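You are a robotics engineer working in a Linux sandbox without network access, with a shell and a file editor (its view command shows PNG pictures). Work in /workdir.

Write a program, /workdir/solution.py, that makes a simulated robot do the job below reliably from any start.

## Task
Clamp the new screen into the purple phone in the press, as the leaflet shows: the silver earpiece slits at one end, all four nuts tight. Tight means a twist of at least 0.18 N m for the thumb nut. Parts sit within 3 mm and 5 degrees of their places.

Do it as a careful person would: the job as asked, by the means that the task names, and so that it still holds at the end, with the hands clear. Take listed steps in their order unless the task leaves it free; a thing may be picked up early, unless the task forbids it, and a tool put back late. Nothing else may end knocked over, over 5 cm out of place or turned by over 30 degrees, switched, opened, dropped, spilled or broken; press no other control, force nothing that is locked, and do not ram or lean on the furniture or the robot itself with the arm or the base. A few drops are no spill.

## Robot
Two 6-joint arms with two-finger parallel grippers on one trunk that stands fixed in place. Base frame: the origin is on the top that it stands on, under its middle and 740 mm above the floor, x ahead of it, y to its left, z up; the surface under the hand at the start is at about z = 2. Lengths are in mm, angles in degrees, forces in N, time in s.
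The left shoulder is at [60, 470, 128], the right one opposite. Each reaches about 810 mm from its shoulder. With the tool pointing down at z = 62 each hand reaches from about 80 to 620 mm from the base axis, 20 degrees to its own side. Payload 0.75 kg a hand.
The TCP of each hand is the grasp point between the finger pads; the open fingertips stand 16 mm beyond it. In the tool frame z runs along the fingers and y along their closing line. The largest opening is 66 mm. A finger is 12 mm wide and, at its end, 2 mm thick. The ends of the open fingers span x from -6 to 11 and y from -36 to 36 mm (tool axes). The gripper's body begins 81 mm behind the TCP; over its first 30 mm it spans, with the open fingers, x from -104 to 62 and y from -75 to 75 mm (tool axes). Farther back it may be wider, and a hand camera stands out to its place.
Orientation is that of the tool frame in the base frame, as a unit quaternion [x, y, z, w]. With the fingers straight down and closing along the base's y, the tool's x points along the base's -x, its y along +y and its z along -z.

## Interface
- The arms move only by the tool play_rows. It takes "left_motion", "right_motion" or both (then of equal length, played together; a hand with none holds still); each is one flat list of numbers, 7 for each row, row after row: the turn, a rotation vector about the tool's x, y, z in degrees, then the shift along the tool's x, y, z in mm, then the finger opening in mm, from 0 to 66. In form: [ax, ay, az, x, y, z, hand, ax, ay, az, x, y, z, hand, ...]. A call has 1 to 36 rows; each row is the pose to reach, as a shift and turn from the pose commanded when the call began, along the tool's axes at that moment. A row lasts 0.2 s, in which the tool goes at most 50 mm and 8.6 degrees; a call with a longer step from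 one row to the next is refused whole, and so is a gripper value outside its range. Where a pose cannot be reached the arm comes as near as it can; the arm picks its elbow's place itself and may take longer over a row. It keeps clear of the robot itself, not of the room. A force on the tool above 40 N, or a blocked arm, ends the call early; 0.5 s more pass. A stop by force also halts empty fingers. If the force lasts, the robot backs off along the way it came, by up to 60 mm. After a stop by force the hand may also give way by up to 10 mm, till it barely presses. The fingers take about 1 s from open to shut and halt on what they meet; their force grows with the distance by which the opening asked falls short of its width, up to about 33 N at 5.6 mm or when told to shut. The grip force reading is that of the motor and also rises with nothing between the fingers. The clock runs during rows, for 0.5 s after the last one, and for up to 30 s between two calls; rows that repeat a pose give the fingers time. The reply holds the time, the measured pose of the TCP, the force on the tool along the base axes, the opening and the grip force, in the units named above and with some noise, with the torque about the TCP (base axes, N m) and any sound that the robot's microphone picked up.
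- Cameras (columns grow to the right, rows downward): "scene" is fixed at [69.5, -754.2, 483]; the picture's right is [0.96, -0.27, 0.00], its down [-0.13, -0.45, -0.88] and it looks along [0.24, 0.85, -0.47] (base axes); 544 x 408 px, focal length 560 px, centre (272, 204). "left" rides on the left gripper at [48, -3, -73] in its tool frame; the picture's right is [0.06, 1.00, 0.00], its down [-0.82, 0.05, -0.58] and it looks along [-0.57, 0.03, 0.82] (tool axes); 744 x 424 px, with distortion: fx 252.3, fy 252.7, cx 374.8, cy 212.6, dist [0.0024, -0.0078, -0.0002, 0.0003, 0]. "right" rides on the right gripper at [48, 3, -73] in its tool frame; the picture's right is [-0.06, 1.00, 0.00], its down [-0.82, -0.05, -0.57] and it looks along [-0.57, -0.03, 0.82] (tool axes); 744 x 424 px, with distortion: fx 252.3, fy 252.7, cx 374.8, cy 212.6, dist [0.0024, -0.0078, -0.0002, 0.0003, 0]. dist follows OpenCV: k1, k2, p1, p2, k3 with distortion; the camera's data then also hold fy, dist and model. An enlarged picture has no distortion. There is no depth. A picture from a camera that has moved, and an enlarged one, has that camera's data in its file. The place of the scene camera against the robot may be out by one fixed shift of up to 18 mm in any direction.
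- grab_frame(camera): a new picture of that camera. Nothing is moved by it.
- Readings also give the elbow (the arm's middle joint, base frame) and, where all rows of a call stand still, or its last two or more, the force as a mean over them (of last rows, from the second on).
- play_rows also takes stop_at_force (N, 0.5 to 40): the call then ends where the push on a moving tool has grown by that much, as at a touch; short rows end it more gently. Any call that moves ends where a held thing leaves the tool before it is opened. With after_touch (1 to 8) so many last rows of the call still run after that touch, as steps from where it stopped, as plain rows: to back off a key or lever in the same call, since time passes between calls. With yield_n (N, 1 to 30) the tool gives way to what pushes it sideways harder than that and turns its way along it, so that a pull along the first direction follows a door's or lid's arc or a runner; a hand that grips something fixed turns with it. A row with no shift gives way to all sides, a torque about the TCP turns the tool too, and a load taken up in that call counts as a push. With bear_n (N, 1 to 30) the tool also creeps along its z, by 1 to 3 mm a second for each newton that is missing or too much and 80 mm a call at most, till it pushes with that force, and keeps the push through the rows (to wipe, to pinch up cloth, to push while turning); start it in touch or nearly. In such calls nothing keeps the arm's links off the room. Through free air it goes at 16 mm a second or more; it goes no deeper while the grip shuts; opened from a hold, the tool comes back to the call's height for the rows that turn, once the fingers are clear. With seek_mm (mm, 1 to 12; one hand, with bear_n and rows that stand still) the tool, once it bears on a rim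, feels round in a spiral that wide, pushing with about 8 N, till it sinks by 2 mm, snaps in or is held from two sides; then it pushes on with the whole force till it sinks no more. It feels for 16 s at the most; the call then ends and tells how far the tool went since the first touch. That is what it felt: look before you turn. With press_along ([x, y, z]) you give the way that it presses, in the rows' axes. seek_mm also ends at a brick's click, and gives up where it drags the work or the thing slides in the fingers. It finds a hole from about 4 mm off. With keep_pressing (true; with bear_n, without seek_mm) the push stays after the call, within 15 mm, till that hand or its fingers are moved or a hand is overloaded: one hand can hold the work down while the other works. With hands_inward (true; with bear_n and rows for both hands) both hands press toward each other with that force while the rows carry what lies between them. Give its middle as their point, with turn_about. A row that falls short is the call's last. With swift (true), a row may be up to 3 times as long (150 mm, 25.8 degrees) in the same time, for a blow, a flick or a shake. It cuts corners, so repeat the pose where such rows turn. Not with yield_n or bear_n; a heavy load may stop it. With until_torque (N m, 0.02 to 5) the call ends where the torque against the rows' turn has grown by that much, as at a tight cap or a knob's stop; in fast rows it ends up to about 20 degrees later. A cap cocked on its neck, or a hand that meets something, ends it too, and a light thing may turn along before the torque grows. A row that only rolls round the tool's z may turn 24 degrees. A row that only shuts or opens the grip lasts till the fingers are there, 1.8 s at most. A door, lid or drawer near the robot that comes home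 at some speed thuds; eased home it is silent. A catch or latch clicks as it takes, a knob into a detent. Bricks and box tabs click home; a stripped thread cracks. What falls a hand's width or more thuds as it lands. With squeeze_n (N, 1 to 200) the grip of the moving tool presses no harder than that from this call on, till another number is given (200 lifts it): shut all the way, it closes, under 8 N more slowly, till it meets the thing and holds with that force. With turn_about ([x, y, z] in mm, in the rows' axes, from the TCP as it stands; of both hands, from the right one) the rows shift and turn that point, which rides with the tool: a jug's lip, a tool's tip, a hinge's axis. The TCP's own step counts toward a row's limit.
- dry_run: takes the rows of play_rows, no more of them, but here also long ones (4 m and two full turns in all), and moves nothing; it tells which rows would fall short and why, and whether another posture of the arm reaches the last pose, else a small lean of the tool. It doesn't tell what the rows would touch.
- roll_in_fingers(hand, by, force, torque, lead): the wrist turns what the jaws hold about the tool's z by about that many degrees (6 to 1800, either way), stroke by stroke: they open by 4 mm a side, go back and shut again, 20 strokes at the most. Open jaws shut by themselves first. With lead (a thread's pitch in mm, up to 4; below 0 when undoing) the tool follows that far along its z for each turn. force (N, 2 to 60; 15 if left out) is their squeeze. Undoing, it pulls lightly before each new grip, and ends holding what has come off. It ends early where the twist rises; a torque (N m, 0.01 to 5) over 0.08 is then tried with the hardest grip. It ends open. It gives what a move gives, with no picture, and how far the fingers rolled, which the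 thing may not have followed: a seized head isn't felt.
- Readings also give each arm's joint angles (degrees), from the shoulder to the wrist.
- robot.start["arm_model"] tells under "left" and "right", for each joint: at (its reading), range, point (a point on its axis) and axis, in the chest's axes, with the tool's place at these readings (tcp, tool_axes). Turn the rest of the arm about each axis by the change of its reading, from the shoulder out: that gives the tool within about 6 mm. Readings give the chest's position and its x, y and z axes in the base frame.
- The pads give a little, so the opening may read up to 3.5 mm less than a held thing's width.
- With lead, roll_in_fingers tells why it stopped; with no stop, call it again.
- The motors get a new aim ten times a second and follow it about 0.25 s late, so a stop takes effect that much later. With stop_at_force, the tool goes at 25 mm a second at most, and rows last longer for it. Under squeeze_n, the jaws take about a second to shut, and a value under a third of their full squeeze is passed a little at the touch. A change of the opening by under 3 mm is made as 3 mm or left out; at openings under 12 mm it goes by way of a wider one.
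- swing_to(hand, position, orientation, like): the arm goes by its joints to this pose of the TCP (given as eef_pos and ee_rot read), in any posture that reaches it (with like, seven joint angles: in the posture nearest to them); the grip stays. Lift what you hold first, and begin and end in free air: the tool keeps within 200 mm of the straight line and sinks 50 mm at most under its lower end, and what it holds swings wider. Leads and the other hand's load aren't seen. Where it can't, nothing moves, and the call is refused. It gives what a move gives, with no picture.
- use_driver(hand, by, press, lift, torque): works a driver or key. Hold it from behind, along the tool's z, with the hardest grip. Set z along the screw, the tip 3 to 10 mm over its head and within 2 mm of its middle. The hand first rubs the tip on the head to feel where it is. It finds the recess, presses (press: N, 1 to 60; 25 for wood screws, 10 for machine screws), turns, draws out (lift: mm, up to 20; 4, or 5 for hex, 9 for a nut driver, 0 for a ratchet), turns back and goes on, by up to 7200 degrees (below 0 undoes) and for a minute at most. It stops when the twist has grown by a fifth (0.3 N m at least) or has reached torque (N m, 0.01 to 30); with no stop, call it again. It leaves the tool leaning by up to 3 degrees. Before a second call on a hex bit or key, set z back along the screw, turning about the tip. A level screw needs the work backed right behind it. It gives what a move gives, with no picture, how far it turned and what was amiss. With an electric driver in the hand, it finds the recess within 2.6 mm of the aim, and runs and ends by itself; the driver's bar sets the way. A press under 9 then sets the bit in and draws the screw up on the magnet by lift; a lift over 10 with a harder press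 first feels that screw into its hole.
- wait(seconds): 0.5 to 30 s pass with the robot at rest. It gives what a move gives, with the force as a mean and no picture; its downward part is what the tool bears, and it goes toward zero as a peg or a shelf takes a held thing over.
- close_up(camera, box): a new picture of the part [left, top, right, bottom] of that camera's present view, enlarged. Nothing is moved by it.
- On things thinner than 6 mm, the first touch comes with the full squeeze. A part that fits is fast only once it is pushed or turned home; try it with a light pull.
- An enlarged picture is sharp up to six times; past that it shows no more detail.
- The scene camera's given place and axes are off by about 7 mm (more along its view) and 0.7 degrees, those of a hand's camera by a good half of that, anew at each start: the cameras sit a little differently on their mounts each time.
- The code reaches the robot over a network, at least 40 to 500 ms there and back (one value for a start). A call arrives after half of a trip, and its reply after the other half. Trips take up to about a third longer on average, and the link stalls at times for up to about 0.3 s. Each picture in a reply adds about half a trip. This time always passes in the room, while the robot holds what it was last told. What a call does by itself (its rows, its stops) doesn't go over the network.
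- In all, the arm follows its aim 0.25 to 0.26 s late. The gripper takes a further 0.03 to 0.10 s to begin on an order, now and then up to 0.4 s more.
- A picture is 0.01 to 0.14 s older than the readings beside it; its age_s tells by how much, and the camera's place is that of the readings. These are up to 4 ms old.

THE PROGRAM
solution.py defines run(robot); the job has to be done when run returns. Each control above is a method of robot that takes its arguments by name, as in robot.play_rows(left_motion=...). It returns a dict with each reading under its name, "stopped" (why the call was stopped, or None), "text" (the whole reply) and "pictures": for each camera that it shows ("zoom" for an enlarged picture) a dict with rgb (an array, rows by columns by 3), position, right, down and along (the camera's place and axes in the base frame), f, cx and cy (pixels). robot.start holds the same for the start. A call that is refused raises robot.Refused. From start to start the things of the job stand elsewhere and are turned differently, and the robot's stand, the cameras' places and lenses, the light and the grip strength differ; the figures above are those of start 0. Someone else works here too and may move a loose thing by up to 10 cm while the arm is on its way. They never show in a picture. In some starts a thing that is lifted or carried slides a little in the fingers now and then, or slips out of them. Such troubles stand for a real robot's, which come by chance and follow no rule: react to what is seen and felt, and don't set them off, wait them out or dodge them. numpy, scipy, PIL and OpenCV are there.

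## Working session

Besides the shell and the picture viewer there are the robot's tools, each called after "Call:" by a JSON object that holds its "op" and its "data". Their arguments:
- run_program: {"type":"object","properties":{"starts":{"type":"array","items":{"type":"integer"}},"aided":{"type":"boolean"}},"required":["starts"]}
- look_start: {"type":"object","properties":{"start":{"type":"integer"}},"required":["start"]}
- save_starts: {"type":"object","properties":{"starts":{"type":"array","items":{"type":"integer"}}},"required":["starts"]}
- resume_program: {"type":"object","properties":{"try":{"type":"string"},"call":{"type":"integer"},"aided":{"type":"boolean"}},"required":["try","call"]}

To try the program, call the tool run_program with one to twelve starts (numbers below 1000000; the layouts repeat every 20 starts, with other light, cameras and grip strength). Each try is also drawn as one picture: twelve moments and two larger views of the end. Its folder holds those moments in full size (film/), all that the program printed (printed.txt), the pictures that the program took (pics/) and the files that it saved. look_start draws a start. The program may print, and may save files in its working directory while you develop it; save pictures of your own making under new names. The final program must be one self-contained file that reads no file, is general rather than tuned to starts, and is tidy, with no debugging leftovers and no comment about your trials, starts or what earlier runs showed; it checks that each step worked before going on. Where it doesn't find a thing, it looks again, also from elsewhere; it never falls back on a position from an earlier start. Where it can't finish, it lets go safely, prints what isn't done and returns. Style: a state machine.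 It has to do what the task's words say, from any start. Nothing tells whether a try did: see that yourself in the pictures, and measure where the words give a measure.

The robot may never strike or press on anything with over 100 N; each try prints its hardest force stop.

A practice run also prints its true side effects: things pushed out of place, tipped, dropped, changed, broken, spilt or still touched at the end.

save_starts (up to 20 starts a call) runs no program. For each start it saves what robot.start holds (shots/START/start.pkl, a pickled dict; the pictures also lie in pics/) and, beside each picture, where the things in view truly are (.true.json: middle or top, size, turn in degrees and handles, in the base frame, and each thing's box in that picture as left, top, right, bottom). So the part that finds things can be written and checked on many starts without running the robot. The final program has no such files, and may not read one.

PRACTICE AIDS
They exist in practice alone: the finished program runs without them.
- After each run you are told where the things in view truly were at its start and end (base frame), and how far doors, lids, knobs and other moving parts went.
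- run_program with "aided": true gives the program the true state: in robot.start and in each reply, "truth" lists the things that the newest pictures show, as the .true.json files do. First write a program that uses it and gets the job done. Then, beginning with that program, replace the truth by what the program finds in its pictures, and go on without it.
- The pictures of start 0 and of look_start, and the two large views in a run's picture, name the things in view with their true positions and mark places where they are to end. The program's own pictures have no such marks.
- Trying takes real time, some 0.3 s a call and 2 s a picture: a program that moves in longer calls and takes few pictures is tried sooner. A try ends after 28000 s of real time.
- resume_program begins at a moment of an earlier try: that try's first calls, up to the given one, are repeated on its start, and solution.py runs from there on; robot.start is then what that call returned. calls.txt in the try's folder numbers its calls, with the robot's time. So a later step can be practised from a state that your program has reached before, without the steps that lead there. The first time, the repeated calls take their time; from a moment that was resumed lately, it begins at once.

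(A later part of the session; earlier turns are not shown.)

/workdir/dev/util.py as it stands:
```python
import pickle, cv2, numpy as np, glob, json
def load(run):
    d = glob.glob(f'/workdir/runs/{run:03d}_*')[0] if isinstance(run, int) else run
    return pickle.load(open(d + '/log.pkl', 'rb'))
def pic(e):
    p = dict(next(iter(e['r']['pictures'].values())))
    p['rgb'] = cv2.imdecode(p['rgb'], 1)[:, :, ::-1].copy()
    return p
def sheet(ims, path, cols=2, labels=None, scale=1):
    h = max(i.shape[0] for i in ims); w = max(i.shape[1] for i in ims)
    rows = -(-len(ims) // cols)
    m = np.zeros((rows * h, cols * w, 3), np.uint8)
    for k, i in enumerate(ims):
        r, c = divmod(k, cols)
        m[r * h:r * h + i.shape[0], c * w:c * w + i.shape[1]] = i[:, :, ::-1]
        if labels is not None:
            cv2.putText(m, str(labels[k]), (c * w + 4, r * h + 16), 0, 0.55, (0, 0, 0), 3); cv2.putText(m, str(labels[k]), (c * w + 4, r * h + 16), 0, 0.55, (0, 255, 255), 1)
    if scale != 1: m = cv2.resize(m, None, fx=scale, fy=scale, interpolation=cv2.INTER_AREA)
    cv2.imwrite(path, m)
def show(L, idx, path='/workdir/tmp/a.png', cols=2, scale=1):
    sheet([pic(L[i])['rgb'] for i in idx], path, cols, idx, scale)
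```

```bash
cd /workdir && cat src/c_vision.py src/e_parts.py
```

```text
# ---------------------------------------------------------------------------------------------
# Pictures, and fitting shapes to them
# ---------------------------------------------------------------------------------------------

class Shot:
    """One picture, white-balanced and free of distortion, with the camera's pose in the world."""

    def __init__(self, picture, gain, camera):
        self.f, self.centre = picture['f'], np.array([picture['cx'], picture['cy']])
        rgb = picture['rgb']
        if picture.get('dist') is not None:
            lens = np.array([[self.f, 0, picture['cx']], [0, picture['fy'], picture['cy']], [0, 0, 1]])
            ideal = lens.copy()
            ideal[1, 1] = self.f
            rgb = cv2.undistort(rgb, lens, np.array(picture['dist'], float), None, ideal)
        self.image = cv2.GaussianBlur(rgb.astype(np.float32) * np.float32(gain), (0, 0), 0.7)
        self.size = np.array(rgb.shape[1::-1])
        self.camera = camera
        self.masked = np.zeros(rgb.shape[:2], np.uint8)
        self.solids = []

    @property
    def eye(self):
        return self.camera[:3, 3]

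    def pixels(self, points):
        local = apply(inverse(self.camera), points)
        return self.f * local[..., :2] / np.maximum(local[..., 2:], 1.0) + self.centre

    def on_level(self, pixels, height):
        rays = np.c_[(np.atleast_2d(pixels) - self.centre) / self.f, np.ones(len(np.atleast_2d(pixels)))]
        rays = rays @ self.camera[:3, :3].T
        return self.eye + rays * ((height - self.eye[2]) / np.minimum(rays[:, 2], -1e-3))[:, None]

    def mask(self, corners):
        cv2.fillPoly(self.masked, [np.round(np.clip(corners, -2e4, 2e4)).astype(np.int32)], 1)

    def shows(self, points, margin=4):
        """Which of the points lie in the picture, behind neither a finger nor a known solid."""
        pixels = self.pixels(points)
        shown = ((pixels >= margin) & (pixels < self.size - margin - 1)).all(1)
        column, row = np.round(np.clip(pixels, 0, self.size - 1)).astype(int).T
        return shown & (self.masked[row, column] == 0) & ~hidden(points, self.eye, self.solids)

    def colours(self, pixels):
        pixels = np.clip(pixels, -1e3, 1e4).astype(np.float32)
        grid = pixels.reshape(len(pixels), -1, 2)
        found = cv2.remap(self.image, grid[..., 0], grid[..., 1], cv2.INTER_LINEAR, borderMode=cv2.BORDER_REPLICATE)
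        return found.reshape(*pixels.shape[:-1], 3)

    def from_above(self, middle, half, grain):
        """The level of `middle` seen from straight above, half cells of grain mm to each side of it.

        Returns the picture and which of its cells are known; columns follow x and rows follow y.
        """
        cells = (np.arange(2 * half + 1) - half) * grain
        x, y = np.meshgrid(middle[0] + cells, middle[1] + cells)
        points = np.dstack([x, y, np.full_like(x, middle[2])])
        pixels = self.pixels(points).astype(np.float32).clip(-1e3, 1e4)
        span = grain * self.f / max(apply(inverse(self.camera), middle)[2], 50.0)
        source = cv2.GaussianBlur(self.image, (0, 0), 0.4 * span) if span > 1.5 else self.image
        view = cv2.remap(source, pixels[..., 0], pixels[..., 1], cv2.INTER_LINEAR, borderMode=cv2.BORDER_REPLICATE)
        unknown = cv2.remap(self.masked, pixels[..., 0], pixels[..., 1], cv2.INTER_NEAREST, borderValue=1)
        return view, (unknown == 0) & (apply(inverse(self.camera), points)[..., 2] > 1)


EDGE_CONTRAST = 12.0


def hidden(points, eye, solids):
    """Which points lie behind one of the convex solids, each given as (normals, offsets)."""
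    result = np.zeros(len(points), bool)
    sight = eye - points
    start = points + 0.3 * unit(sight)
    for normals, offsets in solids:
        room, rate = offsets - start @ normals.T, sight @ normals.T
        reach = room / np.where(np.abs(rate) < 1e-9, 1e-9, rate)
        enter = np.where(rate < 0, reach, 0).max(1).clip(0)
        leave = np.where(rate >= 0, reach, 1).min(1).clip(None, 1)
        result |= enter < leave
    return result


class Trace:
    """The edge points of a shape that a shot should show when the shape has a given pose."""

    def __init__(self, shot, shape, frame):
        eye = apply(inverse(frame), shot.eye)
        keep = shape.visible_from(eye)
        keep[keep] = shot.shows(apply(frame, shape.points[keep]))
        self.shot, self.points, self.line = shot, shape.points[keep], shape.line[keep]
        self.group = shape.group[keep]
        self.pixels = shot.pixels(apply(frame, self.points))
        along = unit(shot.pixels(apply(frame, self.points + 0.05 * shape.tangents[keep])) - self.pixels)
        self.normals = np.c_[along[:, 1], -along[:, 0]]

    def search(self, reach):
        """Looks across each edge point for the nearest clear edge or bright line."""
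        count = len(self.points)
        self.offset, self.found = np.zeros(count), np.zeros(count, bool)
        if not count:
            return self
        steps = np.arange(-reach - 3, reach + 4)
        along = np.c_[-self.normals[:, 1], self.normals[:, 0]]
        across = self.pixels[:, None] + self.normals[:, None] * steps[:, None]
        profile = sum(self.shot.colours(across + side * along[:, None]) for side in (-1.5, 0, 1.5)) / 3
        grey = profile.mean(2)
        response = np.where(self.line[:, None], 2 * grey[:, 2:-2] - grey[:, :-4] - grey[:, 4:],
                            np.linalg.norm(profile[:, 1:-3] - profile[:, 3:-1], axis=2)).clip(0)
        before, here, after = response[:, :-2], response[:, 1:-1], response[:, 2:]
        steps = steps[3:-3]
        merit = here / (here + 2 * EDGE_CONTRAST) * np.exp(-0.5 * (steps / (0.9 * reach)) ** 2)
        best = np.argmax(merit * ((here >= before) & (here >= after)), 1)
        a, b, c = (values[np.arange(count), best] for values in (before, here, after))
        self.offset = steps[best] + np.clip(0.5 * (a - c) / np.minimum(a - 2 * b + c, -1e-6), -1, 1)
        self.found = (b > 0.5 * EDGE_CONTRAST) & (b >= a) & (b >= c)
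        return self

    def equations(self, frame):
        """Misfit in pixels of each found edge, and its change with a step of the frame."""
        shot, normals = self.shot, self.normals[self.found]
        arms = self.points[self.found] @ frame[:3, :3].T
        local = apply(inverse(shot.camera), arms + frame[:3, 3])
        depth = np.maximum(local[:, 2:], 1.0)
        ideal = local[:, :2] / depth
        misfit = ((shot.f * ideal + shot.centre - self.pixels[self.found]) * normals).sum(1) - self.offset[self.found]
        slope = np.c_[normals, -(normals * ideal).sum(1)] * shot.f / depth @ shot.camera[:3, :3].T
        return misfit, np.c_[np.radians(np.cross(arms, slope)), slope]


class Fit:
    """A shape's pose refined on the edges in some shots; spread tells how far off the guess may be."""

    def __init__(self, shots, shape, guess, spread, start=None, reaches=(8, 4, 2)):
        self.frame = guess if start is None else start
        prior = np.diag(1 / np.asarray(spread, float) ** 2)
        for reach in reaches:
            traces = [Trace(shot, shape, self.frame).search(reach) for shot in shots]
            for sweep in range(4):
                misfit, slopes = (np.concatenate(part) for part in zip(*(t.equations(self.frame) for t in traces)))
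                weight = 1 / (1 + (misfit / max(reach / (1.5 + sweep), 0.5)) ** 2) ** 2
                self.information = slopes.T @ (weight[:, None] * slopes)
                pull = slopes.T @ (weight * misfit) + prior @ gap_between(self.frame, guess)
                self.frame = nudged(self.frame, -np.linalg.solve(self.information + prior, pull))
        traces = [Trace(shot, shape, self.frame).search(2) for shot in shots]
        self.good = np.concatenate([t.found & (np.abs(t.offset) < 1.0) for t in traces])
        self.group = np.concatenate([t.group for t in traces])
        self.count = int(self.good.sum())
        self.quality = self.count / max(len(self.good), 12)
        self.spread = np.sqrt(np.diag(np.linalg.inv(self.information + prior)))

    def share(self, group):
        chosen = self.group == group
        return self.good[chosen].sum() / max(chosen.sum(), 1)


def match(shot, shape, guesses, radius, grain):
    """Slides each guessed pose level, by up to radius in steps of grain, to where its edges show best.

    Returns (score, pose) for each guess, the best first.
    """
    middle = apply(guesses[0], shape.middle)
    span = int(np.ceil(radius / grain))
    half = int(1.3 * shape.radius / grain) + span + 4
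    view, known = shot.from_above(middle, half, grain)
    known = cv2.erode(known.astype(np.uint8), np.ones((3, 3), np.uint8))
    du, dv = (cv2.Sobel(view, cv2.CV_32F, *order) / 4 for order in ((1, 0), (0, 1)))
    uu, vv, uv = (du * du).sum(2), (dv * dv).sum(2), (du * dv).sum(2)
    slopes = np.dstack([uu - vv, 2 * uv]) * (known / (uu + vv + EDGE_CONTRAST ** 2))[..., None]
    slopes, known = (np.lib.stride_tricks.sliding_window_view(a, (2 * span + 1,) * 2, (0, 1)) for a in (slopes, known))

    def on_level(points):
        sight = points - shot.eye
        return (shot.eye + sight * ((middle[2] - shot.eye[2]) / sight[:, 2:]))[:, :2]

    results = []
    for guess in guesses:
        keep = shape.visible_from(apply(inverse(guess), shot.eye)) & ~shape.line
        keep[keep] = ~hidden(apply(guess, shape.points[keep]), shot.eye, shot.solids)
        spots = on_level(apply(guess, shape.points[keep]))
        along = unit(on_level(apply(guess, shape.points[keep] + 0.05 * shape.tangents[keep])) - spots)
        column, row = (np.round((spots - middle[:2]) / grain).astype(int) + half - span).clip(0, 2 * (half - span)).T
        doubled = np.c_[along[:, 1] ** 2 - along[:, 0] ** 2, -2 * along[:, 0] * along[:, 1]].astype(np.float32)
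        votes = np.einsum('nk,nkij->nij', doubled, slopes[row, column]).clip(0)
        scores = (votes ** 2).sum(0) / (0.7 * known[row, column].sum(0) + 0.3 * len(row) + 1)
        best = np.unravel_index(np.argmax(scores), scores.shape)
        stretch = (apply(guess, shape.middle)[2] - shot.eye[2]) / (middle[2] - shot.eye[2])
        results.append((scores[best], flat(*((np.array(best[::-1]) - span) * grain * stretch)) @ guess))
    return sorted(results, key=lambda result: -result[0])


# ---------------------------------------------------------------------------------------------
# The press and the parts. The press's frame lies in the middle of its top face, y along its length.
# ---------------------------------------------------------------------------------------------

PRESS_TOP, BOLT_TOP = 18.0, 49.65
CORNERS = ((1, 1), (-1, 1), (-1, -1), (1, -1))
BOLTS = [(46.0 * x, 32.0 * y) for x, y in CORNERS]
PEGS = [(37.8 * x, 70.8 * y) for x, y in CORNERS]


def press_shape():
    shape = Shape().prism(rounded(129.5, 199.5, 5.3, steps=3), -15.5, -0.7, 6)
    shape.ring(rounded(59.67, 125.46, 6.3, steps=3), 0, 4, 'line')
    for bolt, peg in zip(BOLTS, PEGS):
        shape.ring(polygon(2.08, 10, bolt), BOLT_TOP, 2, 'mark', 'bolt').solid(polygon(2.9, 8, bolt), 0, 48)
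        shape.walls(polygon(3.02, 24, bolt), 35, 47.3, 3, 'bolt').ring(rounded(3.73, 3.73, 0, peg), 8.7, 1.5, 'mark', 'peg')
    return shape


def stop_shape():
    outline = np.array([(7.0, 7), (-20, 7), (-20, -7), (-7, -7), (-7, -20), (7, -20)])
    shape = Shape((-6.5, -6.5, 11)).ring(outline, 11, 1.5).ring(outline, 0, 3, 'foot')
    shape.ring(rounded(6.63, 6.63, 0), 11, 1.5, 'mark')
    return shape.solid(rounded(27, 14, 0, (-6.5, 0)), 0, 11).solid(rounded(14, 27, 0, (0, -6.5)), 0, 11)


def slab_shape(length, width, height, radius):
    return Shape((0, 0, height)).prism(rounded(length, width, radius), 0, height, 3)


def phone_shape():
    outline = rounded(126, 60.1, 7.2)
    shape = Shape((0, 0, 8)).ring(outline, 8, 3).ring(outline, 1.9, 4, 'foot').solid(outline, 0, 5.6)
    shape.ring(rounded(66, 43.6, 2, (-6.45, 0), 1), 5.8, 4, 'mark')
    return shape.ring(rounded(4.15, 18, 2, (54.37, 0), 2), 5.8, 2, 'mark', 'slit')


def screen_shape():
    return slab_shape(123, 56.9, 3, 5.8).ring(rounded(4.2, 18.5, 2, (54.3, 0), 2), 3, 2, 'mark', 'slit')


def plate_shape():
    outline, knob = rounded(120, 116, 0), polygon(16, 24)
    shape = Shape((0, 0, 10)).ring(outline, 10, 5).ring(outline, 0, 5, 'foot')
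    for x, y in BOLTS:
        shape.ring(polygon(4.2, 12, (y, x)), 10, 3, 'mark')
    return shape.ring(knob, 33.5, 4).ring(knob, 19, 4, 'foot').solid(knob, 19, 33.5)


def ring_shape(radius, sides, bottom, top, hole):
    outline = polygon(radius, sides)
    shape = Shape((0, 0, top)).prism(outline, bottom, top, 1.3).walls(outline, bottom + 1, top - 1, 2)
    return shape.ring(polygon(hole, 20), top, 2, 'mark')


def yellow(view):
    red, green, blue = cv2.split(view)
    return (blue < 0.5 * red) & (green > 0.55 * red) & (red > 60)


def red(view):
    return (view[..., 0] > 1.8 * view[..., 1]) & (view[..., 0] > 50)


def blue(view):
    return (view[..., 2] > 1.6 * view[..., 0]) & (view[..., 2] > 60)


def dark(view):
    return view.max(2) < 100


def pierced(view):
    """Small dark spots in something white."""
    filled = cv2.morphologyEx(view[..., 2], cv2.MORPH_CLOSE, np.ones((7, 7), np.uint8))
    return (filled > 135) & (view[..., 2] < 0.62 * filled)


class Kind:
    """One kind of part: how it looks, how it is held and where it goes.

    sign: (test of the colour, height, least and most area) of the patch by which it is spotted.
    period: the turn after which it fits its place again.
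    holds: (x, y, yaw) of the grips; tips: how far over its underside the fingertips go.
    places: its poses in the press; entry: how far over its place it meets what guides it.
    """

    def __init__(self, name, shape, sign, period, holds, width, tips, places, entry, squeeze=20, lean=20):
        self.name, self.shape, self.sign, self.period = name, shape, sign, period
        self.width, self.tips, self.places, self.entry, self.squeeze = width, tips, places, entry, squeeze
        self.round = period < 90
        self.grips = [(hand_down((x, y, tips + 0.12 * abs(tilt)), yaw, tilt), abs(tilt))
                      for x, y, yaw in holds for tilt in (0, 4, -4, 10, -10, 20, -20) if abs(tilt) <= lean]

    def turned(self, frame, yaw):
        """The frame turned about the middle of the shape."""
        return frame @ flat(*self.shape.middle, yaw) @ flat(*-self.shape.middle)

    def box(self, frame, margin):
        """The corners of a box round the part."""
        low, high = self.shape.points.min(0), self.shape.points.max(0)
        return apply(frame, list(itertools.product(*zip(low - (margin, margin, 0), high + (margin, margin, 0)))))


ACROSS = [(0, 0, 0), (0, 0, 180)]
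ALL_ROUND = [(0, 0, yaw) for yaw in range(0, 360, 30)]
STOP = Kind('corner stop', stop_shape(), (yellow, 11, 200, 2200), 360,
            [(0, -6.5, 0), (0, -6.5, 180), (-6.5, 0, 90), (-6.5, 0, 270)], 27, 3.0,
            [flat(*peg, 0, 90 * k) for k, peg in enumerate(PEGS)], 9.0)
BASE_PAD = Kind('base pad', slab_shape(125, 59, 5, 6.7), (red, 10, 4500, 12000), 180,
                ACROSS, 59, 1.0, [flat(yaw=-90)], 11.0, squeeze=12, lean=10)
PHONE = Kind('phone', phone_shape(), (dark, 8, 1700, 4200), 360,
             ACROSS, 60, 2.5, [flat(z=5, yaw=-90)], 6.0, lean=10)
SCREEN = Kind('screen', screen_shape(), (dark, 10, 3500, 11000), 360,
              ACROSS, 57, 1.0, [flat(z=10.8, yaw=-90)], 2.2, squeeze=12, lean=4)
TOP_PAD = Kind('top pad', slab_shape(120, 55.9, 8, 6.75), (blue, 10, 4500, 12000), 180,
               ACROSS, 56, 2.5, [flat(z=13.8, yaw=-90)], 2.0, squeeze=12)
PLATE = Kind('pressure plate', plate_shape(), (dark, 32, 550, 1900), 180,
             ALL_ROUND, 32, 20.0, [flat(z=21.8, yaw=-90)], BOLT_TOP - 21.8, squeeze=30)
SPACER = Kind('spacer', ring_shape(9, 20, 0, 10, 3.64), (pierced, 12, 8, 110), 30,
              ALL_ROUND, 18, 2.5, [flat(*bolt, 31.8) for bolt in BOLTS], BOLT_TOP - 31.8)
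NUT = Kind('thumb nut', ring_shape(13, 12, 4, 14, 3.35), STOP.sign, 30,
           ALL_ROUND, 25, 4.5, [flat(*bolt, 41.8) for bolt in BOLTS], BOLT_TOP - 41.8)
LEAFLET_ORDER = (STOP, BASE_PAD, PHONE, SCREEN, TOP_PAD, PLATE, SPACER, NUT)
PRESS = press_shape()


class Part:
    """A part that has been found. Once it is in the press, its frame is kept in the press's frame."""

    def __init__(self, kind, frame):
        self.kind, self.frame, self.place = kind, frame, None

    def frame_in(self, press):
        return self.frame if self.place is None else press @ self.frame

    def covers(self, spot, press, margin):
        local, points = apply(inverse(self.frame_in(press)), spot)[:2], self.kind.shape.points[:, :2]
        return ((local > points.min(0) - margin) & (local < points.max(0) + margin)).all()


def locate(shot, kind, guess, radius, turn, spread=(4, 4, 6, 4, 4, 4)):
    """Finds a part within radius and turn of a guess. Returns the best fit, which may be a poor one."""
    small = kind.shape.radius < 30
    step = 6 if small else 3
    reach = min(turn, kind.period / 2)
    guesses = [kind.turned(guess, yaw) for yaw in step * np.arange(-(reach // step), reach // step + 1)]
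    matches = match(shot, kind.shape, guesses, radius, 0.6 if small else 1.2)
    starts = [frame for _, frame in matches[:3]]
    if turn > 90 and 'slit' in kind.shape.group:
        starts.append(kind.turned(starts[0], 180))
    return max((Fit([shot], kind.shape, start, spread) for start in starts), key=lambda fit: fit.count * fit.quality)
```

```bash
cd /workdir && cat src/f_bench.py src/g_plan.py src/h_job.py
```

```text
# ---------------------------------------------------------------------------------------------
# The bench: what stands where, and which poses of the hands are free
# ---------------------------------------------------------------------------------------------

# The work station, from the table top under the middle of the press.
MAT_LOW, MAT_HIGH, MAT_COLOUR = np.array([-89, -310]), np.array([221, 310]), np.array([160, 150, 127])
LEAFLET = np.array([(238, -212, 0), (238, 222, 0), (391, 222, 275), (391, -212, 275)], float)
BOTTLES = (((63, -392), 24, 100), ((7, -452), 20, 70), ((-27, -395), 20, 50))
SIDE_WALL = 590.0

TRAVEL_HEIGHT = 115.0


def column(centre, radii, heights):
    return np.concatenate([np.c_[polygon(np.interp(z, heights, radii), 32, centre), np.full(32, z)]
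                           for z in np.arange(heights[0], heights[-1] + 1, 10)])


def hand_boxes(gap):
    """Boxes (low, high) round one half of a hand, in x, distance from the middle and height over the tips."""
    levels = (0, 5, 10, 16, 24, 34, 46, 70, 97)
    boxes = [((min(-6, -1 - 0.364 * top), gap / 2 - 3, bottom),
              (max(11, 9.2 + 0.183 * top), gap / 2 + 2.5 + 0.474 * top * (1.35 if top > 50 else 1), top))
             for bottom, top in zip(levels, levels[1:])]
    boxes += [((20, 0, 65), (85, 35, 135)), ((-108, 0, 97), (62, 75, 140)), ((-60, 0, 140), (60, 60, 250))]
    return np.array(boxes, float).transpose(1, 0, 2)


def clearance(hand, gap, points):
    """How near the hand comes to the points that are higher than its fingertips."""
    points = points[(points[:, 2] > hand[2, 3] - 0.5) & (np.abs(points[:, :2] - hand[:2, 3]) < 190).all(1)]
    local = apply(inverse(hand), points) * (1, 1, -1)
    local[:, 1] = np.abs(local[:, 1])
    low, high = hand_boxes(gap)
    outside = np.maximum(low - local[:, None], local[:, None] - high).clip(0)
    return np.sqrt((outside ** 2).sum(2).min(initial=1e4))


class Bench:
    """The press, the parts found so far and the furniture round them."""

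    def __init__(self, arms, press):
        self.arms, self.press, self.parts, self.risers = arms, press, [], []

    @property
    def origin(self):
        return self.press[:3, 3] * (1, 1, 0)

    def loose(self, kind):
        return [part for part in self.parts if part.kind is kind and part.place is None]

    def open_places(self, kind):
        taken = [part.place for part in self.parts if part.kind is kind]
        return [place for place in range(len(kind.places)) if place not in taken]

    def missing(self, kind):
        return len(self.open_places(kind)) - len(self.loose(kind))

    # Room for the hands

    def obstacles(self, without=None):
        across, up = np.meshgrid(np.linspace(0, 1, 44), np.linspace(0, 1, 30))
        leaflet = LEAFLET[0] + np.outer(across, LEAFLET[1] - LEAFLET[0]) + np.outer(up, LEAFLET[3] - LEAFLET[0])
        points = [leaflet + self.origin, apply(self.press, PRESS.points), column((0, 0), (65, 65, 50), (0, 50, 400))]
        points += [column(centre, (radius, radius), (0, top)) + self.origin for centre, radius, top in BOTTLES]
        points += [column(arm.shoulder[:2], (110, 110, 72, 72), (0, 15, 80, 200)) for arm in self.arms]
        points += [apply(part.frame_in(self.press), part.kind.shape.points) for part in self.parts if part is not without]
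        return np.concatenate(points + self.risers)

    def allows(self, arm, hand):
        """Whether the arm reaches the pose with its elbow clear of the side wall."""
        q = arm.joints_for(hand)
        corner = arm.shoulder + rz(q[0]) @ ry(q[1]) @ (0, 0, UPPER_ARM[2])
        return arm.reaches(hand) and corner[1] + 55 < self.origin[1] + SIDE_WALL

    def nearest_allowed(self, arm, hand):
        """The pose itself, or else the nearest one on the line to the shoulder that is allowed."""
        outward = unit((hand[:3, 3] - arm.shoulder) * (1, 1, 0))
        for shift in (0, -4, -8, -15, 15, -25, 30, -40, 60, -60, 90, -90, 120, -130):
            if self.allows(arm, flat(*(shift * outward)) @ hand):
                return flat(*(shift * outward)) @ hand
        raise Setback(f'the {arm.name} arm has no way over a place')

    def travel(self, arm, hand):
        """Takes the hand up, over everything on the bench, and down to a pose."""
        obstacles = self.obstacles()
        for height in (TRAVEL_HEIGHT, 160, 220, 290):
            ends = [self.nearest_allowed(arm, raised(end, max(height - end[2, 3], 0))) for end in (arm.hand, hand)]
            first, last = (arm.joints_for(end) for end in ends)
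            way = np.linspace(first, last, 3 + int(np.abs(last - first).max() / 6))
            if all(clearance(arm.hand_at(q), WIDEST, obstacles) > 10 for q in way[1:-1]):
                break
        arm.follow(arm.straight(arm.hand, ends[0], 25) + list(way[1:]) + arm.straight(ends[1], hand, 25))

    def resting_pose(self, arm):
        return hand_down(arm.shoulder + (300, 0, 110), 0)

    def park(self, arm):
        if np.linalg.norm(gap_between(arm.hand, self.resting_pose(arm))[3:]) > 50:
            self.travel(arm, self.resting_pose(arm))

    def take_over(self, arm):
        """Gets the other arm out of this one's way."""
        for other in self.arms:
            if other is not arm:
                self.park(other)

    # Looking

    def solids(self, press, without=None, margin=0.0):
        """What hides other things: the parts, with the press where it is seen."""
        return [solid for part in self.parts if part is not without
                for solid in part.kind.shape.solids_at(part.frame_in(press), margin)]

    def balance(self, arm, shots):
        """Sets a camera's colours so that the mat looks as it should."""
        spots = np.array([(x, y, 2) for x in range(MAT_LOW[0] + 9, MAT_HIGH[0], 12)
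                          for y in range(MAT_LOW[1] + 9, MAT_HIGH[1], 12) if abs(x) > 80 or abs(y) > 115]) + self.origin
        colours = np.concatenate([shot.colours(shot.pixels(spots))[shot.shows(spots)] for shot in shots])
        arm.gain = arm.gain * MAT_COLOUR / np.median(colours, 0)

    def spots(self, shot, sign):
        """The middles of the patches in a shot that have a part's colour and size."""
        test, height, least, most = sign
        grain, half, middle = 1.5, 280, self.origin + (66, 0, height)
        view, known = shot.from_above(middle, half, grain)
        y, x = (np.indices(known.shape) - half) * grain + middle[1::-1, None, None]
        known &= np.hypot(x - shot.eye[0], y - shot.eye[1]) < 1.3 * shot.eye[2]
        known &= (np.abs(x - middle[0]) < 270) & (y > middle[1] - 385) & (np.hypot(x, y) > 70)
        for arm in self.arms:
            known &= np.hypot(x - arm.shoulder[0], y - arm.shoulder[1]) > 112
        known = known.astype(np.uint8)
        for cover in [LEAFLET + self.origin] + [apply(self.press, PRESS.points[PRESS.group != 'bolt'])] * (test is dark):
            cells = (shot.on_level(shot.pixels(cover), height)[:, :2] - middle[:2]) / grain + half
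            cv2.fillConvexPoly(known, cv2.convexHull(cells.clip(-2e4, 2e4).astype(np.int32)), 0)
        brush = cv2.getStructuringElement(cv2.MORPH_ELLIPSE, (1 + 2 * int(0.2 * np.sqrt(least) / grain),) * 2)
        patches = cv2.morphologyEx(test(view) & known, cv2.MORPH_OPEN, brush)
        _, _, sizes, centres = cv2.connectedComponentsWithStats(patches)
        return [middle + (*(centre - half) * grain, 0) for size, centre in zip(sizes[1:, 4], centres[1:])
                if least < size * grain ** 2 < most]

    def survey(self, arm):
        """Adds the parts that the hand's camera sees from where it is."""
        overview = arm.shoot()
        for kinds in ((BASE_PAD,), (TOP_PAD,), (PHONE,), (SCREEN,), (PLATE,), (STOP, NUT), (SPACER,)):
            if any(self.missing(kind) > 0 for kind in kinds):
                for spot in self.spots(overview, kinds[0].sign):
                    if not any(part.covers(spot, self.press, 4) for part in self.parts):
                        self.identify(arm, kinds, spot)

    def identify(self, arm, kinds, spot):
        """Looks closely at a spot, and adds the part that lies there if it is of one of the kinds."""
        size = kinds[0].shape.radius
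        radius = 8 + 0.3 * size
        shot = arm.shoot(spot + (size + radius) * np.array(list(itertools.product((-1, 1), (-1, 1), (0,)))))
        shot.solids = PRESS.solids_at(self.press)
        found = []
        for kind in kinds:
            fit = locate(shot, kind, flat(*(spot - kind.shape.middle)[:2], 3), radius, 180)
            whole = shot.shows(apply(fit.frame, kind.shape.points)).mean() > 0.75
            if whole and fit.quality > 0.62 and tilt_of(fit.frame) < 15 and -6 < fit.frame[2, 3] < 16:
                found.append((fit.quality, kind, fit.frame))
        if found:
            _, kind, frame = max(found, key=lambda entry: entry[0])
            self.parts.append(Part(kind, frame))

    def look_over(self, spot, turn=0):
        """Surveys the bench round a spot with the nearer arm, looking outward but for the given turn."""
        arm = min(self.arms, key=lambda arm: np.linalg.norm(arm.shoulder[:2] - spot[:2]))
        away = spot[:2] - arm.shoulder[:2]
        yaw = np.degrees(np.arctan2(away[1], away[0])) + turn
        hand = hand_down((*spot[:2], 230), yaw) @ flat(x=40)
        self.take_over(arm)
        arm.opening = 14
        self.travel(arm, self.nearest_allowed(arm, hand))
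        self.survey(arm)
# ---------------------------------------------------------------------------------------------
# Choosing the next move
# ---------------------------------------------------------------------------------------------

FINGER_ROOM = 12.0


class Carry:
    """One trip of a part: with which arm and grip, and to which place of the press or spot of the table.

    grip is the hand's pose in the part's frame; goal is the part's pose in the press's frame.
    """

    def __init__(self, cost, arm=None, part=None, grip=None, goal=None, place=None):
        self.cost, self.arm, self.part, self.grip, self.goal, self.place = cost, arm, part, grip, goal, place


class Planner:
    """Finds the easiest trip for one part, by way of a free spot where one grip will not do."""

    def __init__(self, bench, part):
        self.bench, self.part, self.kind = bench, part, part.kind
        self.obstacles, self.strains = bench.obstacles(without=part), {}

    def strain(self, arm, hand, rise):
        """How awkward it is to take the pose from so much higher; infinite where it cannot be done."""
        key = (arm.name, rise, *np.round(hand[:3], 2).flat)
        if key not in self.strains:
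            self.strains[key] = np.inf
            if self.bench.allows(arm, raised(hand, rise)) and self.bench.allows(arm, hand):
                room = clearance(hand, min(self.kind.width + FINGER_ROOM, WIDEST), self.obstacles)
                q = arm.joints_for(raised(hand, rise))
                if room > 0.5:
                    self.strains[key] = (1.5 * max(5 - room, 0) + 0.3 * max(38 - q[2], 0) + 0.3 * max(q[2] - 140, 0)
                                         + 0.4 * max(abs(q[5]) - 150, 0) + 0.005 * abs(q[5]))
        return self.strains[key]

    def carry(self, start, goals):
        """The easiest trip from a pose to one of the goals, each given as (place or None, pose in the press)."""
        best, press = Carry(np.inf), self.bench.press
        for arm, (grip, lean) in itertools.product(self.bench.arms, self.kind.grips):
            taking = 0.2 * lean + self.strain(arm, start @ grip, 15)
            for (place, goal), turn in itertools.product(goals, range(0, 360, self.kind.period)):
                if taking >= best.cost:
                    break
                if place is None or not (self.kind is NUT and lean):
                    hand = press @ goal @ flat(yaw=turn) @ grip
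                    looking_away = (hand[:2, 0] @ (press[:2, 3] - hand[:2, 3])) / 50 * (place is not None)
                    cost = taking + self.strain(arm, hand, self.kind.entry + 8) + 2 + looking_away
                    if cost < best.cost:
                        best = Carry(cost, arm, self.part, grip, goal @ flat(yaw=turn), place)
        return best

    def free_spots(self):
        """Level spots with room round them, those nearest to both arms first."""
        size, origin = self.kind.shape.radius, self.bench.origin
        low = self.obstacles[self.obstacles[:, 2] < 80, :2]
        spots = []
        for spot in itertools.product(range(-180, 200, 20), range(-280, 281, 20)):
            inside = min(*(spot - MAT_LOW), *(MAT_HIGH - spot))
            on_press = (np.abs(spot) < (75, 110)).all()
            on_part = any(part.covers(origin + (*spot, 0), self.bench.press, 0) for part in self.bench.parts)
            room = np.linalg.norm(low - origin[:2] - spot, axis=1).min()
            if abs(inside) > size + 3 and room > size + 14 and not on_press and not on_part and origin[0] + spot[0] > 70:
                spots.append(origin + (*spot, 2.0 * (inside > 0)))
        return sorted(spots, key=lambda spot: max(np.linalg.norm(spot - arm.shoulder) for arm in self.bench.arms))

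    def direct(self):
        return self.carry(levelled(self.part.frame), self.places())

    def places(self):
        return [(place, self.kind.places[place]) for place in self.bench.open_places(self.kind)]

    def by_way_of_table(self):
        best, tried = Carry(np.inf), 0
        for spot, yaw in itertools.product(self.free_spots(), range(0, self.kind.period, 30)):
            frame = self.kind.turned(flat(*(spot - self.kind.shape.middle * (1, 1, 0))), yaw)
            first = self.carry(levelled(self.part.frame), [(None, inverse(self.bench.press) @ frame)])
            if first.cost < best.cost:
                first.cost += self.carry(frame, self.places()).cost
                best = min(best, first, key=lambda carry: carry.cost)
            tried += np.isfinite(best.cost)
            if tried > 60:
                break
        return best


def next_carry(bench, kind):
    """The easiest trip that brings some part of a kind nearer to its place, or None."""
    planners = [Planner(bench, part) for part in bench.loose(kind)]
    best = min((planner.direct() for planner in planners), key=lambda carry: carry.cost)
    for planner in planners:
        if best.cost > 16:
            detour = planner.by_way_of_table()
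            detour.cost += 4
            best = min(best, detour, key=lambda carry: carry.cost)
    return best if np.isfinite(best.cost) else None
# ---------------------------------------------------------------------------------------------
# The job
# ---------------------------------------------------------------------------------------------

MOST_SETBACKS = 30

# Views of the press for an arm's calibration: bearing from the shoulder's side, distance, height.
PRESS_VIEWS = ((0, 150, 260), (0, 215, 140), (55, 150, 150), (125, 70, 150), (0, 60, 125), (-55, 140, 150), (-125, 70, 190))
SURVEY_SPOTS = ((-20, 240), (150, 240), (160, 60), (160, -90), (150, -230), (-20, -230), (-90, 0))


class Job:
    """The state machine. Each state is a method that returns the next one, or None at the end."""

    def __init__(self, robot):
        self.robot = robot
        self.arms = [Arm(robot, 'left'), Arm(robot, 'right')]
        self.bench = Bench(self.arms, flat(250, 60, PRESS_TOP))
        self.sightings, self.carry, self.holding = [], None, False
        self.calibrated, self.setbacks, self.searches = False, 0, 0

    def run(self, state=None):
        state = state or self.prepare
        while state:
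            try:
                state = state()
            except (Setback, self.robot.Refused) as trouble:
                print(f'Setback in {state.__name__}: {trouble}')
                self.setbacks += 1
                state = self.recover if self.setbacks < MOST_SETBACKS else None

    # Getting to know the bench

    def prepare(self):
        for arm in self.arms:
            rest = arm.joints_for(self.bench.resting_pose(arm))
            arm.follow(np.linspace(arm.q, rest, 12)[1:])
        for arm in self.arms:
            for opening in (40, 60, 24, 50):
                arm.set_fingers(opening)
                if arm.find_fingers():
                    break
            else:
                raise Setback(f'the {arm.name} camera does not show the fingers')
        return self.measure_arms

    def measure_arms(self):
        for arm in self.arms:
            self.bench.take_over(arm)
            arm.opening, overviews = WIDEST, []
            for bearing, distance, height in PRESS_VIEWS:
                found = sum(sighting[0] is arm for sighting in self.sightings)
                self.view_press(arm, bearing, distance, height if found else 260)
                self.sight_press(arm, 3 * found + 1 if self.sightings else 0)
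                if height > 180:
                    overviews.append(arm.shoot())
            if sum(sighting[0] is arm for sighting in self.sightings) < 5:
                raise Setback(f'the {arm.name} camera has not seen the press often enough')
            self.bench.balance(arm, overviews)
        self.calibrated = True
        return self.survey

    def view_press(self, arm, bearing, distance, height):
        centre = self.bench.origin
        toward = np.degrees(np.arctan2(*(centre - arm.shoulder)[1::-1])) + bearing * arm.side
        lean = np.clip(np.degrees(np.arctan2(distance + 40, height + 70)) - 20, -15, 25)
        hand = hand_down(centre + rz(toward) @ (-distance, 0, height), toward, lean)
        self.bench.travel(arm, self.bench.nearest_allowed(arm, hand))

    def sight_press(self, arm, sureness):
        """Looks for the press, the more widely the less sure its place is, and improves the calibration."""
        radius, turn, rise = (160, 12, 24) if sureness == 0 else (60, 12, 24) if sureness == 1 else (30, 4, 12)
        press = self.bench.press
        shot = arm.shoot(apply(press, list(itertools.product((-70 - radius, 70 + radius), (-100 - radius, 100 + radius), (0,)))))
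        guesses = [press @ flat(z=z, yaw=yaw) for z in range(-rise, rise + 1, 12) for yaw in range(-turn, turn + 1, 4)]
        for _, guess in match(shot, PRESS, guesses, radius, 3)[:10]:
            fit = Fit([shot], PRESS, guess, (4, 4, 4, 20, 20, 20), reaches=(10, 6, 4, 2))
            if fit.quality > 0.75 and fit.count > 70 and fit.share('line') > 0.5:
                doubt = np.linalg.inv(fit.information + 1e-6 * np.eye(6)) + np.diag([0.04] * 3 + [0.2] * 3) ** 2
                weights = np.linalg.cholesky(np.linalg.inv(doubt)).T
                self.sightings.append((arm, arm.q, inverse(shot.camera) @ fit.frame, weights))
                self.bench.press = calibrate(self.arms, self.sightings, press)
                return

    def survey(self):
        for spot in SURVEY_SPOTS:
            if any(self.bench.missing(kind) > 0 for kind in LEAFLET_ORDER):
                self.bench.look_over(self.bench.origin + (*spot, 0), (0, 70, -70)[self.searches % 3])
        self.searches += 1
        return self.choose

    # One trip of a part

    def choose(self):
        kind = next((kind for kind in LEAFLET_ORDER if self.bench.open_places(kind)), None)
        if kind is None:
            return self.finish
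        if not self.bench.loose(kind):
            if self.searches > 6:
                print(f'Not done: no {kind.name} was found.')
                return self.finish
            return self.survey
        self.carry = next_carry(self.bench, kind)
        if self.carry is None:
            print(f'Not done: no way to bring the {kind.name} to its place.')
            return self.finish
        return self.approach

    def approach(self):
        arm, part, kind = self.carry.arm, self.carry.part, self.carry.part.kind
        self.bench.take_over(arm)
        arm.opening = min(kind.width + FINGER_ROOM, WIDEST)
        over_top = kind.shape.points[:, 2].max() - kind.tips
        self.bench.travel(arm, self.bench.nearest_allowed(arm, raised(self.taking_pose(), over_top + 40)))
        for radius, turn, height in ((14, 12, over_top + 5), (4, 3, 0)):
            shot = arm.shoot(kind.box(part.frame, radius + 4))
            shot.solids = PRESS.solids_at(self.bench.press) + self.bench.solids(self.bench.press, without=part)
            fit = locate(shot, kind, part.frame, radius, turn)
            if fit.quality < 0.55:
                self.bench.parts.remove(part)
                self.bench.look_over(part.frame[:3, 3])
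                return self.choose
            part.frame = fit.frame
            arm.move(raised(self.taking_pose(), height), pace=8, free=height > 0)
        return self.grasp

    def taking_pose(self):
        return levelled(self.carry.part.frame) @ self.carry.grip

    def grasp(self):
        arm, kind = self.carry.arm, self.carry.part.kind
        arm.settle(self.taking_pose(), 0.6, tries=3)
        if arm.hand[2, 3] > self.taking_pose()[2, 3] + 2:
            raise Setback(f'the fingers did not get down beside the {kind.name}')
        arm.set_fingers(0, squeeze_n=kind.squeeze)
        if not kind.width - 5 < arm.width < kind.width + 2.5:
            raise Setback(f'the fingers did not close on the {kind.name}')
        self.holding = True
        arm.move(self.bench.nearest_allowed(arm, raised(arm.hand, 20)), pace=6)
        return self.bring

    def bring(self):
        arm, kind = self.carry.arm, self.carry.part.kind
        hand = self.bench.press @ self.carry.goal @ self.carry.grip
        self.bench.travel(arm, self.bench.nearest_allowed(arm, raised(hand, kind.entry + 25)))
        return self.align

    def see_grip(self):
        """Finds anew how the part lies in the fingers. Returns the part's pose."""
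        arm, kind = self.carry.arm, self.carry.part.kind
        expected = inverse(self.carry.grip)
        shot = arm.shoot(kind.box(arm.hand @ expected, 6), gap=kind.width)
        fit = locate(shot, kind, arm.hand @ expected, 5, 0, (2, 2, 2, 2, 2, 2))
        if fit.quality < 0.5:
            raise Setback(f'the {kind.name} is not seen in the fingers')
        self.carry.grip = inverse(fit.frame) @ arm.hand
        return fit.frame

    def see_press(self, arm, hiding=(), gap=None):
        """The press's pose as this arm's camera sees it from here."""
        shot = arm.shoot(gap=gap)
        shot.solids = self.bench.solids(self.bench.press, without=self.carry.part, margin=1) + list(hiding)
        fit = Fit([shot], PRESS, self.bench.press, (0.4, 0.4, 0.4, 2, 2, 2))
        if fit.quality < 0.5:
            raise Setback('the press is not seen where it stood')
        return fit.frame

    def align(self):
        arm, kind = self.carry.arm, self.carry.part.kind
        for height in (kind.entry + 8, kind.entry + 3):
            held = self.see_grip()
            press = self.see_press(arm, kind.shape.solids_at(held, 1.5), kind.width)
            self.target = press @ self.carry.goal @ self.carry.grip
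            arm.settle(raised(self.target, height), 0.8 if height > kind.entry + 4 else 0.45)
        return self.insert

    def insert(self):
        arm, kind = self.carry.arm, self.carry.part.kind
        arm.move(raised(self.target, max(kind.entry - 4, 0)), pace=3, free=False)
        if kind.entry > 4:
            arm.move(self.target, pace=4, free=False)
        return self.release

    def release(self):
        arm, part, kind = self.carry.arm, self.carry.part, self.carry.part.kind
        arm.set_fingers(kind.width + 8)
        self.holding = False
        part.frame = arm.hand @ inverse(self.carry.grip)
        arm.move(self.bench.nearest_allowed(arm, raised(arm.hand, kind.shape.points[:, 2].max() + 15)), pace=8)
        return self.inspect

    def inspect(self):
        arm, part, kind = self.carry.arm, self.carry.part, self.carry.part.kind
        shot = arm.shoot(kind.box(part.frame, 10))
        fit = locate(shot, kind, part.frame, 6, 6)
        part.frame = fit.frame
        if self.carry.place is not None:
            press = self.see_press(arm, kind.shape.solids_at(fit.frame, 1))
            part.frame, part.place = inverse(press) @ fit.frame, self.carry.place
            print(kind.name, 'is in', gap_between(part.frame, self.carry.goal).round(2))
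        return self.choose

    def recover(self):
        return None

    def finish(self):
        for arm in self.arms:
            self.bench.park(arm)


def run(robot):
    Job(robot).run()
```

```bash
cd /workdir && cat dev/lib.py exp/servo.py dev/t_servo.py dev/t_read.py dev/t_plan.py; ls runs
```

```text
import sys, glob, pickle, json, os
for f in sorted(glob.glob('/workdir/src/[a-z]_*.py')): exec(compile(open(f).read(), f, 'exec'))
from util import load, pic, sheet, show
np.set_printoptions(precision=2, suppress=True, linewidth=200)
def cam_read(p): return pose(Rotation.from_matrix(np.c_[p['right'], p['down'], p['along']]).as_matrix(), p['position'])
def drawn(shot, items, scale=1):
    im = np.clip(shot.image, 0, 255).astype(np.uint8).copy()
    im[shot.masked > 0] = (im[shot.masked > 0] * 0.7 + np.array([0, 0, 60])).astype(np.uint8)
    if scale != 1: im = cv2.resize(im, None, fx=scale, fy=scale, interpolation=cv2.INTER_CUBIC)
    for shape, frame in items:
        t = Trace(shot, shape, frame).search(2)
        for u, ok, d in zip(t.pixels, t.found, t.offset):
            u = (u + 0.5) * scale - 0.5
            cv2.circle(im, tuple(int(a) for a in np.round(u * 16)), 20, (0, 255, 0) if ok and abs(d) < 1 else (255, 0, 255) if ok else (0, 120, 255), -1, cv2.LINE_AA, 4)
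    return im
from scipy.optimize import least_squares
def bundle(groups, build, par, free, reaches=(8, 4, 2, 2), spread=(1e3,) * 6, verbose=True):
    """groups: list of [frame, shots, extra]; build(par, extra) -> Shape with a constant number of points"""
    par = dict(par); prior = np.diag(1 / np.array(spread, float) ** 2); g0 = [g[0].copy() for g in groups]
    for reach in reaches:
        data = []; cache = {}
        for g in groups:
            ts = []
            for s in g[1]:
                key = getattr(s, 'g', g[2])
                if key not in cache:
                    sh = build(par, key); dP = []
                    for k in free:
                        p2 = dict(par); p2[k] += 1e-5; s2 = build(p2, key)
                        if len(s2.points) != len(sh.points): p2[k] -= 2e-5; dP.append((sh.points - build(p2, key).points) / 1e-5)
                        else: dP.append((s2.points - sh.points) / 1e-5)
                    cache[key] = sh, np.array(dP).reshape(len(free), len(sh.points), 3)
                sh, dP = cache[key]
                t = Trace(s, sh, g[0]).search(reach)
                eye = apply(inverse(g[0]), s.eye); keep = sh.visible_from(eye); keep[keep] = s.shows(apply(g[0], sh.points[keep]))
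                t.dP = dP[:, keep]; t.P0 = t.points.copy(); ts.append(t)
            data.append(ts)
        xp = np.zeros(len(free)); G = len(groups); n = 6 * G + len(free)
        for sweep in range(5):
            H = np.eye(n) * 1e-3; b = np.zeros(n); allr = []
            for gi, (g, ts) in enumerate(zip(groups, data)):
                idx = np.r_[6 * gi:6 * gi + 6, 6 * G:n]
                for t in ts:
                    t.points = t.P0 + np.einsum('k,knj->nj', xp, t.dP)
                    r, J = t.equations(g[0]); Jp = np.einsum('nj,knj->nk', J[:, 3:] @ g[0][:3, :3], t.dP[:, t.found]); J = np.c_[J, Jp]
                    w = 1 / (1 + (r / max(reach / (1.5 + sweep), 0.5)) ** 2) ** 2
                    H[np.ix_(idx, idx)] += J.T @ (w[:, None] * J); b[idx] += J.T @ (w * r); allr.append(r)
                H[6 * gi:6 * gi + 6, 6 * gi:6 * gi + 6] += prior; b[6 * gi:6 * gi + 6] += prior @ gap_between(g[0], g0[gi])
            x = -np.linalg.solve(H, b); xp += x[6 * G:]
            for gi, g in enumerate(groups): g[0] = nudged(g[0], x[6 * gi:6 * gi + 6])
        for k, d in zip(free, xp): par[k] += d
        r = np.concatenate(allr)
    sd = np.sqrt(np.diag(np.linalg.inv(H)))[6 * G:] * 0.4
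    if verbose: print(len(r), 'med', np.median(np.abs(r)).round(3), 'inl', (np.abs(r) < 1).mean().round(2), ' '.join(f'{k}={par[k]:.3f}({s:.2f})' for k, s in zip(free, sd)))
    return par
def EXPERIMENT(job):
    arm = job.arms[0]; rec = []; rng = np.random.default_rng(0)
    def log(tag, u=0):
        r = Dev.log[-1][3]; rec.append(dict(tag=tag, u=u, q=arm.q.copy(), aim=arm.aim.copy(), F=r.get('left_mean force', r['left_force']), T=r['left_wrist_torque'], t=r['t'], keys=list(r)))
    arm.move(raised(arm.hand, 20)); arm.bias[:] = 0; log('start')
    for k in range(4): arm.play([arm.aim] * 3); log('still')
    for k in range(6): arm.play([arm.aim + 1e-3 * (-1) ** k] * 3); log('tiny')
    for k in range(6): arm.play([arm.aim + 0.02 * (-1) ** k] * 3); log('small')
    for k in range(6): arm.play([arm.aim + 0.1, arm.aim, arm.aim]); log('outback')
    for share in (0.4, 0.7, 1.0, 1.3):
        for rows in (1, 4, 12):
            for s in (1, -1, 1, -1):
                u = s * share * JOINT_FRICTION * np.array([1, 1, -1, 1, 1, 1]); a = arm.resting_aim(arm.q)
                arm.play([a + u] * rows + [a]); log((share, rows, s), u)
    for s in (1, -1):
        u = s * 0.7 * JOINT_FRICTION * np.array([1, 1, -1, 1, 1, 1]); arm.play([arm.resting_aim(arm.q) + u]); log('load')
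        for k in range(5): arm.play([arm.aim] * 5); log('creep')
    pickle.dump(rec, open('rec.pkl', 'wb'))
from lib import *
rec=pickle.load(open(sys.argv[1]+'/rec.pkl','rb')); print(rec[1]['keys'][:12])
def tau(r):
    T=tool_at(r['q']); J=np.array([gap_between(tool_at(r['q']+d),T) for d in np.eye(6)*1e-3])/1e-3
    return J[:,:3]@r['T']+J[:,3:]@r['F']/1000*57.3
for a,b in zip(rec,rec[1:]):
    print(str(b['tag']).ljust(14),'dq',np.round((b['q']-a['q'])*100).astype(int),'aim-q',np.round((b['aim']-b['q']+JOINT_SAG*weight_torques(b['q']))*100).astype(int),'tau',np.round(tau(b)*100).astype(int), round(b['t']-a['t'],1))
from lib import *
D=pickle.load(open('../runs/008_start0/dev.pkl','rb')); log={c:(n,k,r) for c,n,k,r in D['log']}
print(log[89][2]['text'][:1500])
for s in D['shots']:
    c=s['call']
    if log[c-1][0]!='play_rows': continue
    r=log[c-1][2]; h=s['arm']; sh=np.array([60,470*(1 if h=='left' else -1),128.]); q=s['q']
    if h+'_motion' not in log[c-1][1]: continue
    el=sh+rz(q[0])@ry(q[1])@UPPER_ARM; T=tool_at(q); ja=np.array(r[h+'_joint angles'])
    qq=joints_at(pose(Rotation.from_quat(r[h+'_ee_rot']).as_matrix(), r[h+'_eef_pos']-sh))
    print(h[0],q.round(),'el',r[h+'_elbow']-el,'tcp',r[h+'_eef_pos']-sh-T[:3,3],'ja',ja[[0,1,3,4,5,6]]*[-1 if h=='left' else 1,1,1,1,1,1]-q,'qq',qq-q, r['chest position'])
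from lib import *
import time
def truth(s):
    th=[]
    for c in ('scene','left','right'):
        for t in json.load(open(f'../shots/{s}/pics/000_{c}.true.json'))['things']:
            if not any(t['name']==u['name'] and t['centre']==u['centre'] for u in th): th.append(t)
    return th
K={'corner stop':STOP,'base pad':BASE_PAD,'glued phone body':PHONE,'new screen':SCREEN,'top pad':TOP_PAD,'pressure plate':PLATE,'nylon spacer':SPACER,'thumb nut':NUT}
class R: pass
def setup(s):
    rob=R(); rob.start=pickle.load(open(f'../shots/{s}/start.pkl','rb')); th=truth(s); d={t['name']:t for t in th}
    C=np.array([round((d['new screen']['centre'][0]-120)/50)*50, round((d['new screen']['centre'][1]+42)/50)*50+30])
    B=Bench([Arm(rob,'left'),Arm(rob,'right')],flat(*C,18))
    for t in th:
        k=K[t['name']]; F=flat(*t['centre'][:2],t['foot_top_z'][0],t['yaw']+(90 if k is STOP else 0))@flat(*-k.shape.middle[:2]); B.parts.append(Part(k,F))
    return B
if __name__=='__main__':
  for s in map(int,sys.argv[1:]):
    B=setup(s); out=[]; t0=time.time()
    for k in LEAFLET_ORDER:
        out.append('|')
        while B.loose(k):
            c=next_carry(B,k)
            if c is None: out.append('FAIL'+str([p.frame[:2,3].round() for p in B.loose(k)])); B.parts=[p for p in B.parts if p not in B.loose(k)]; break
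            lean=round(180-tilt_of(c.grip))
            out.append(f"{c.arm.name[0]}{c.cost:.0f}"+(f"/{lean}" if lean else '')+('' if c.place is not None else f"S({c.goal[0,3]:.0f},{c.goal[1,3]:.0f})"))
            c.part.place=c.place; c.part.frame=c.goal if c.place is not None else B.press@c.goal
    print(s,B.origin[:2],' '.join(out),round(time.time()-t0),flush=True)
002_start1
003_start0
004_start0
005_start0
006_start0
007_start0
007_start1
007_start12
007_start3
007_start6
007_start7
008_start0
008_start13
008_start3
009_start0
```

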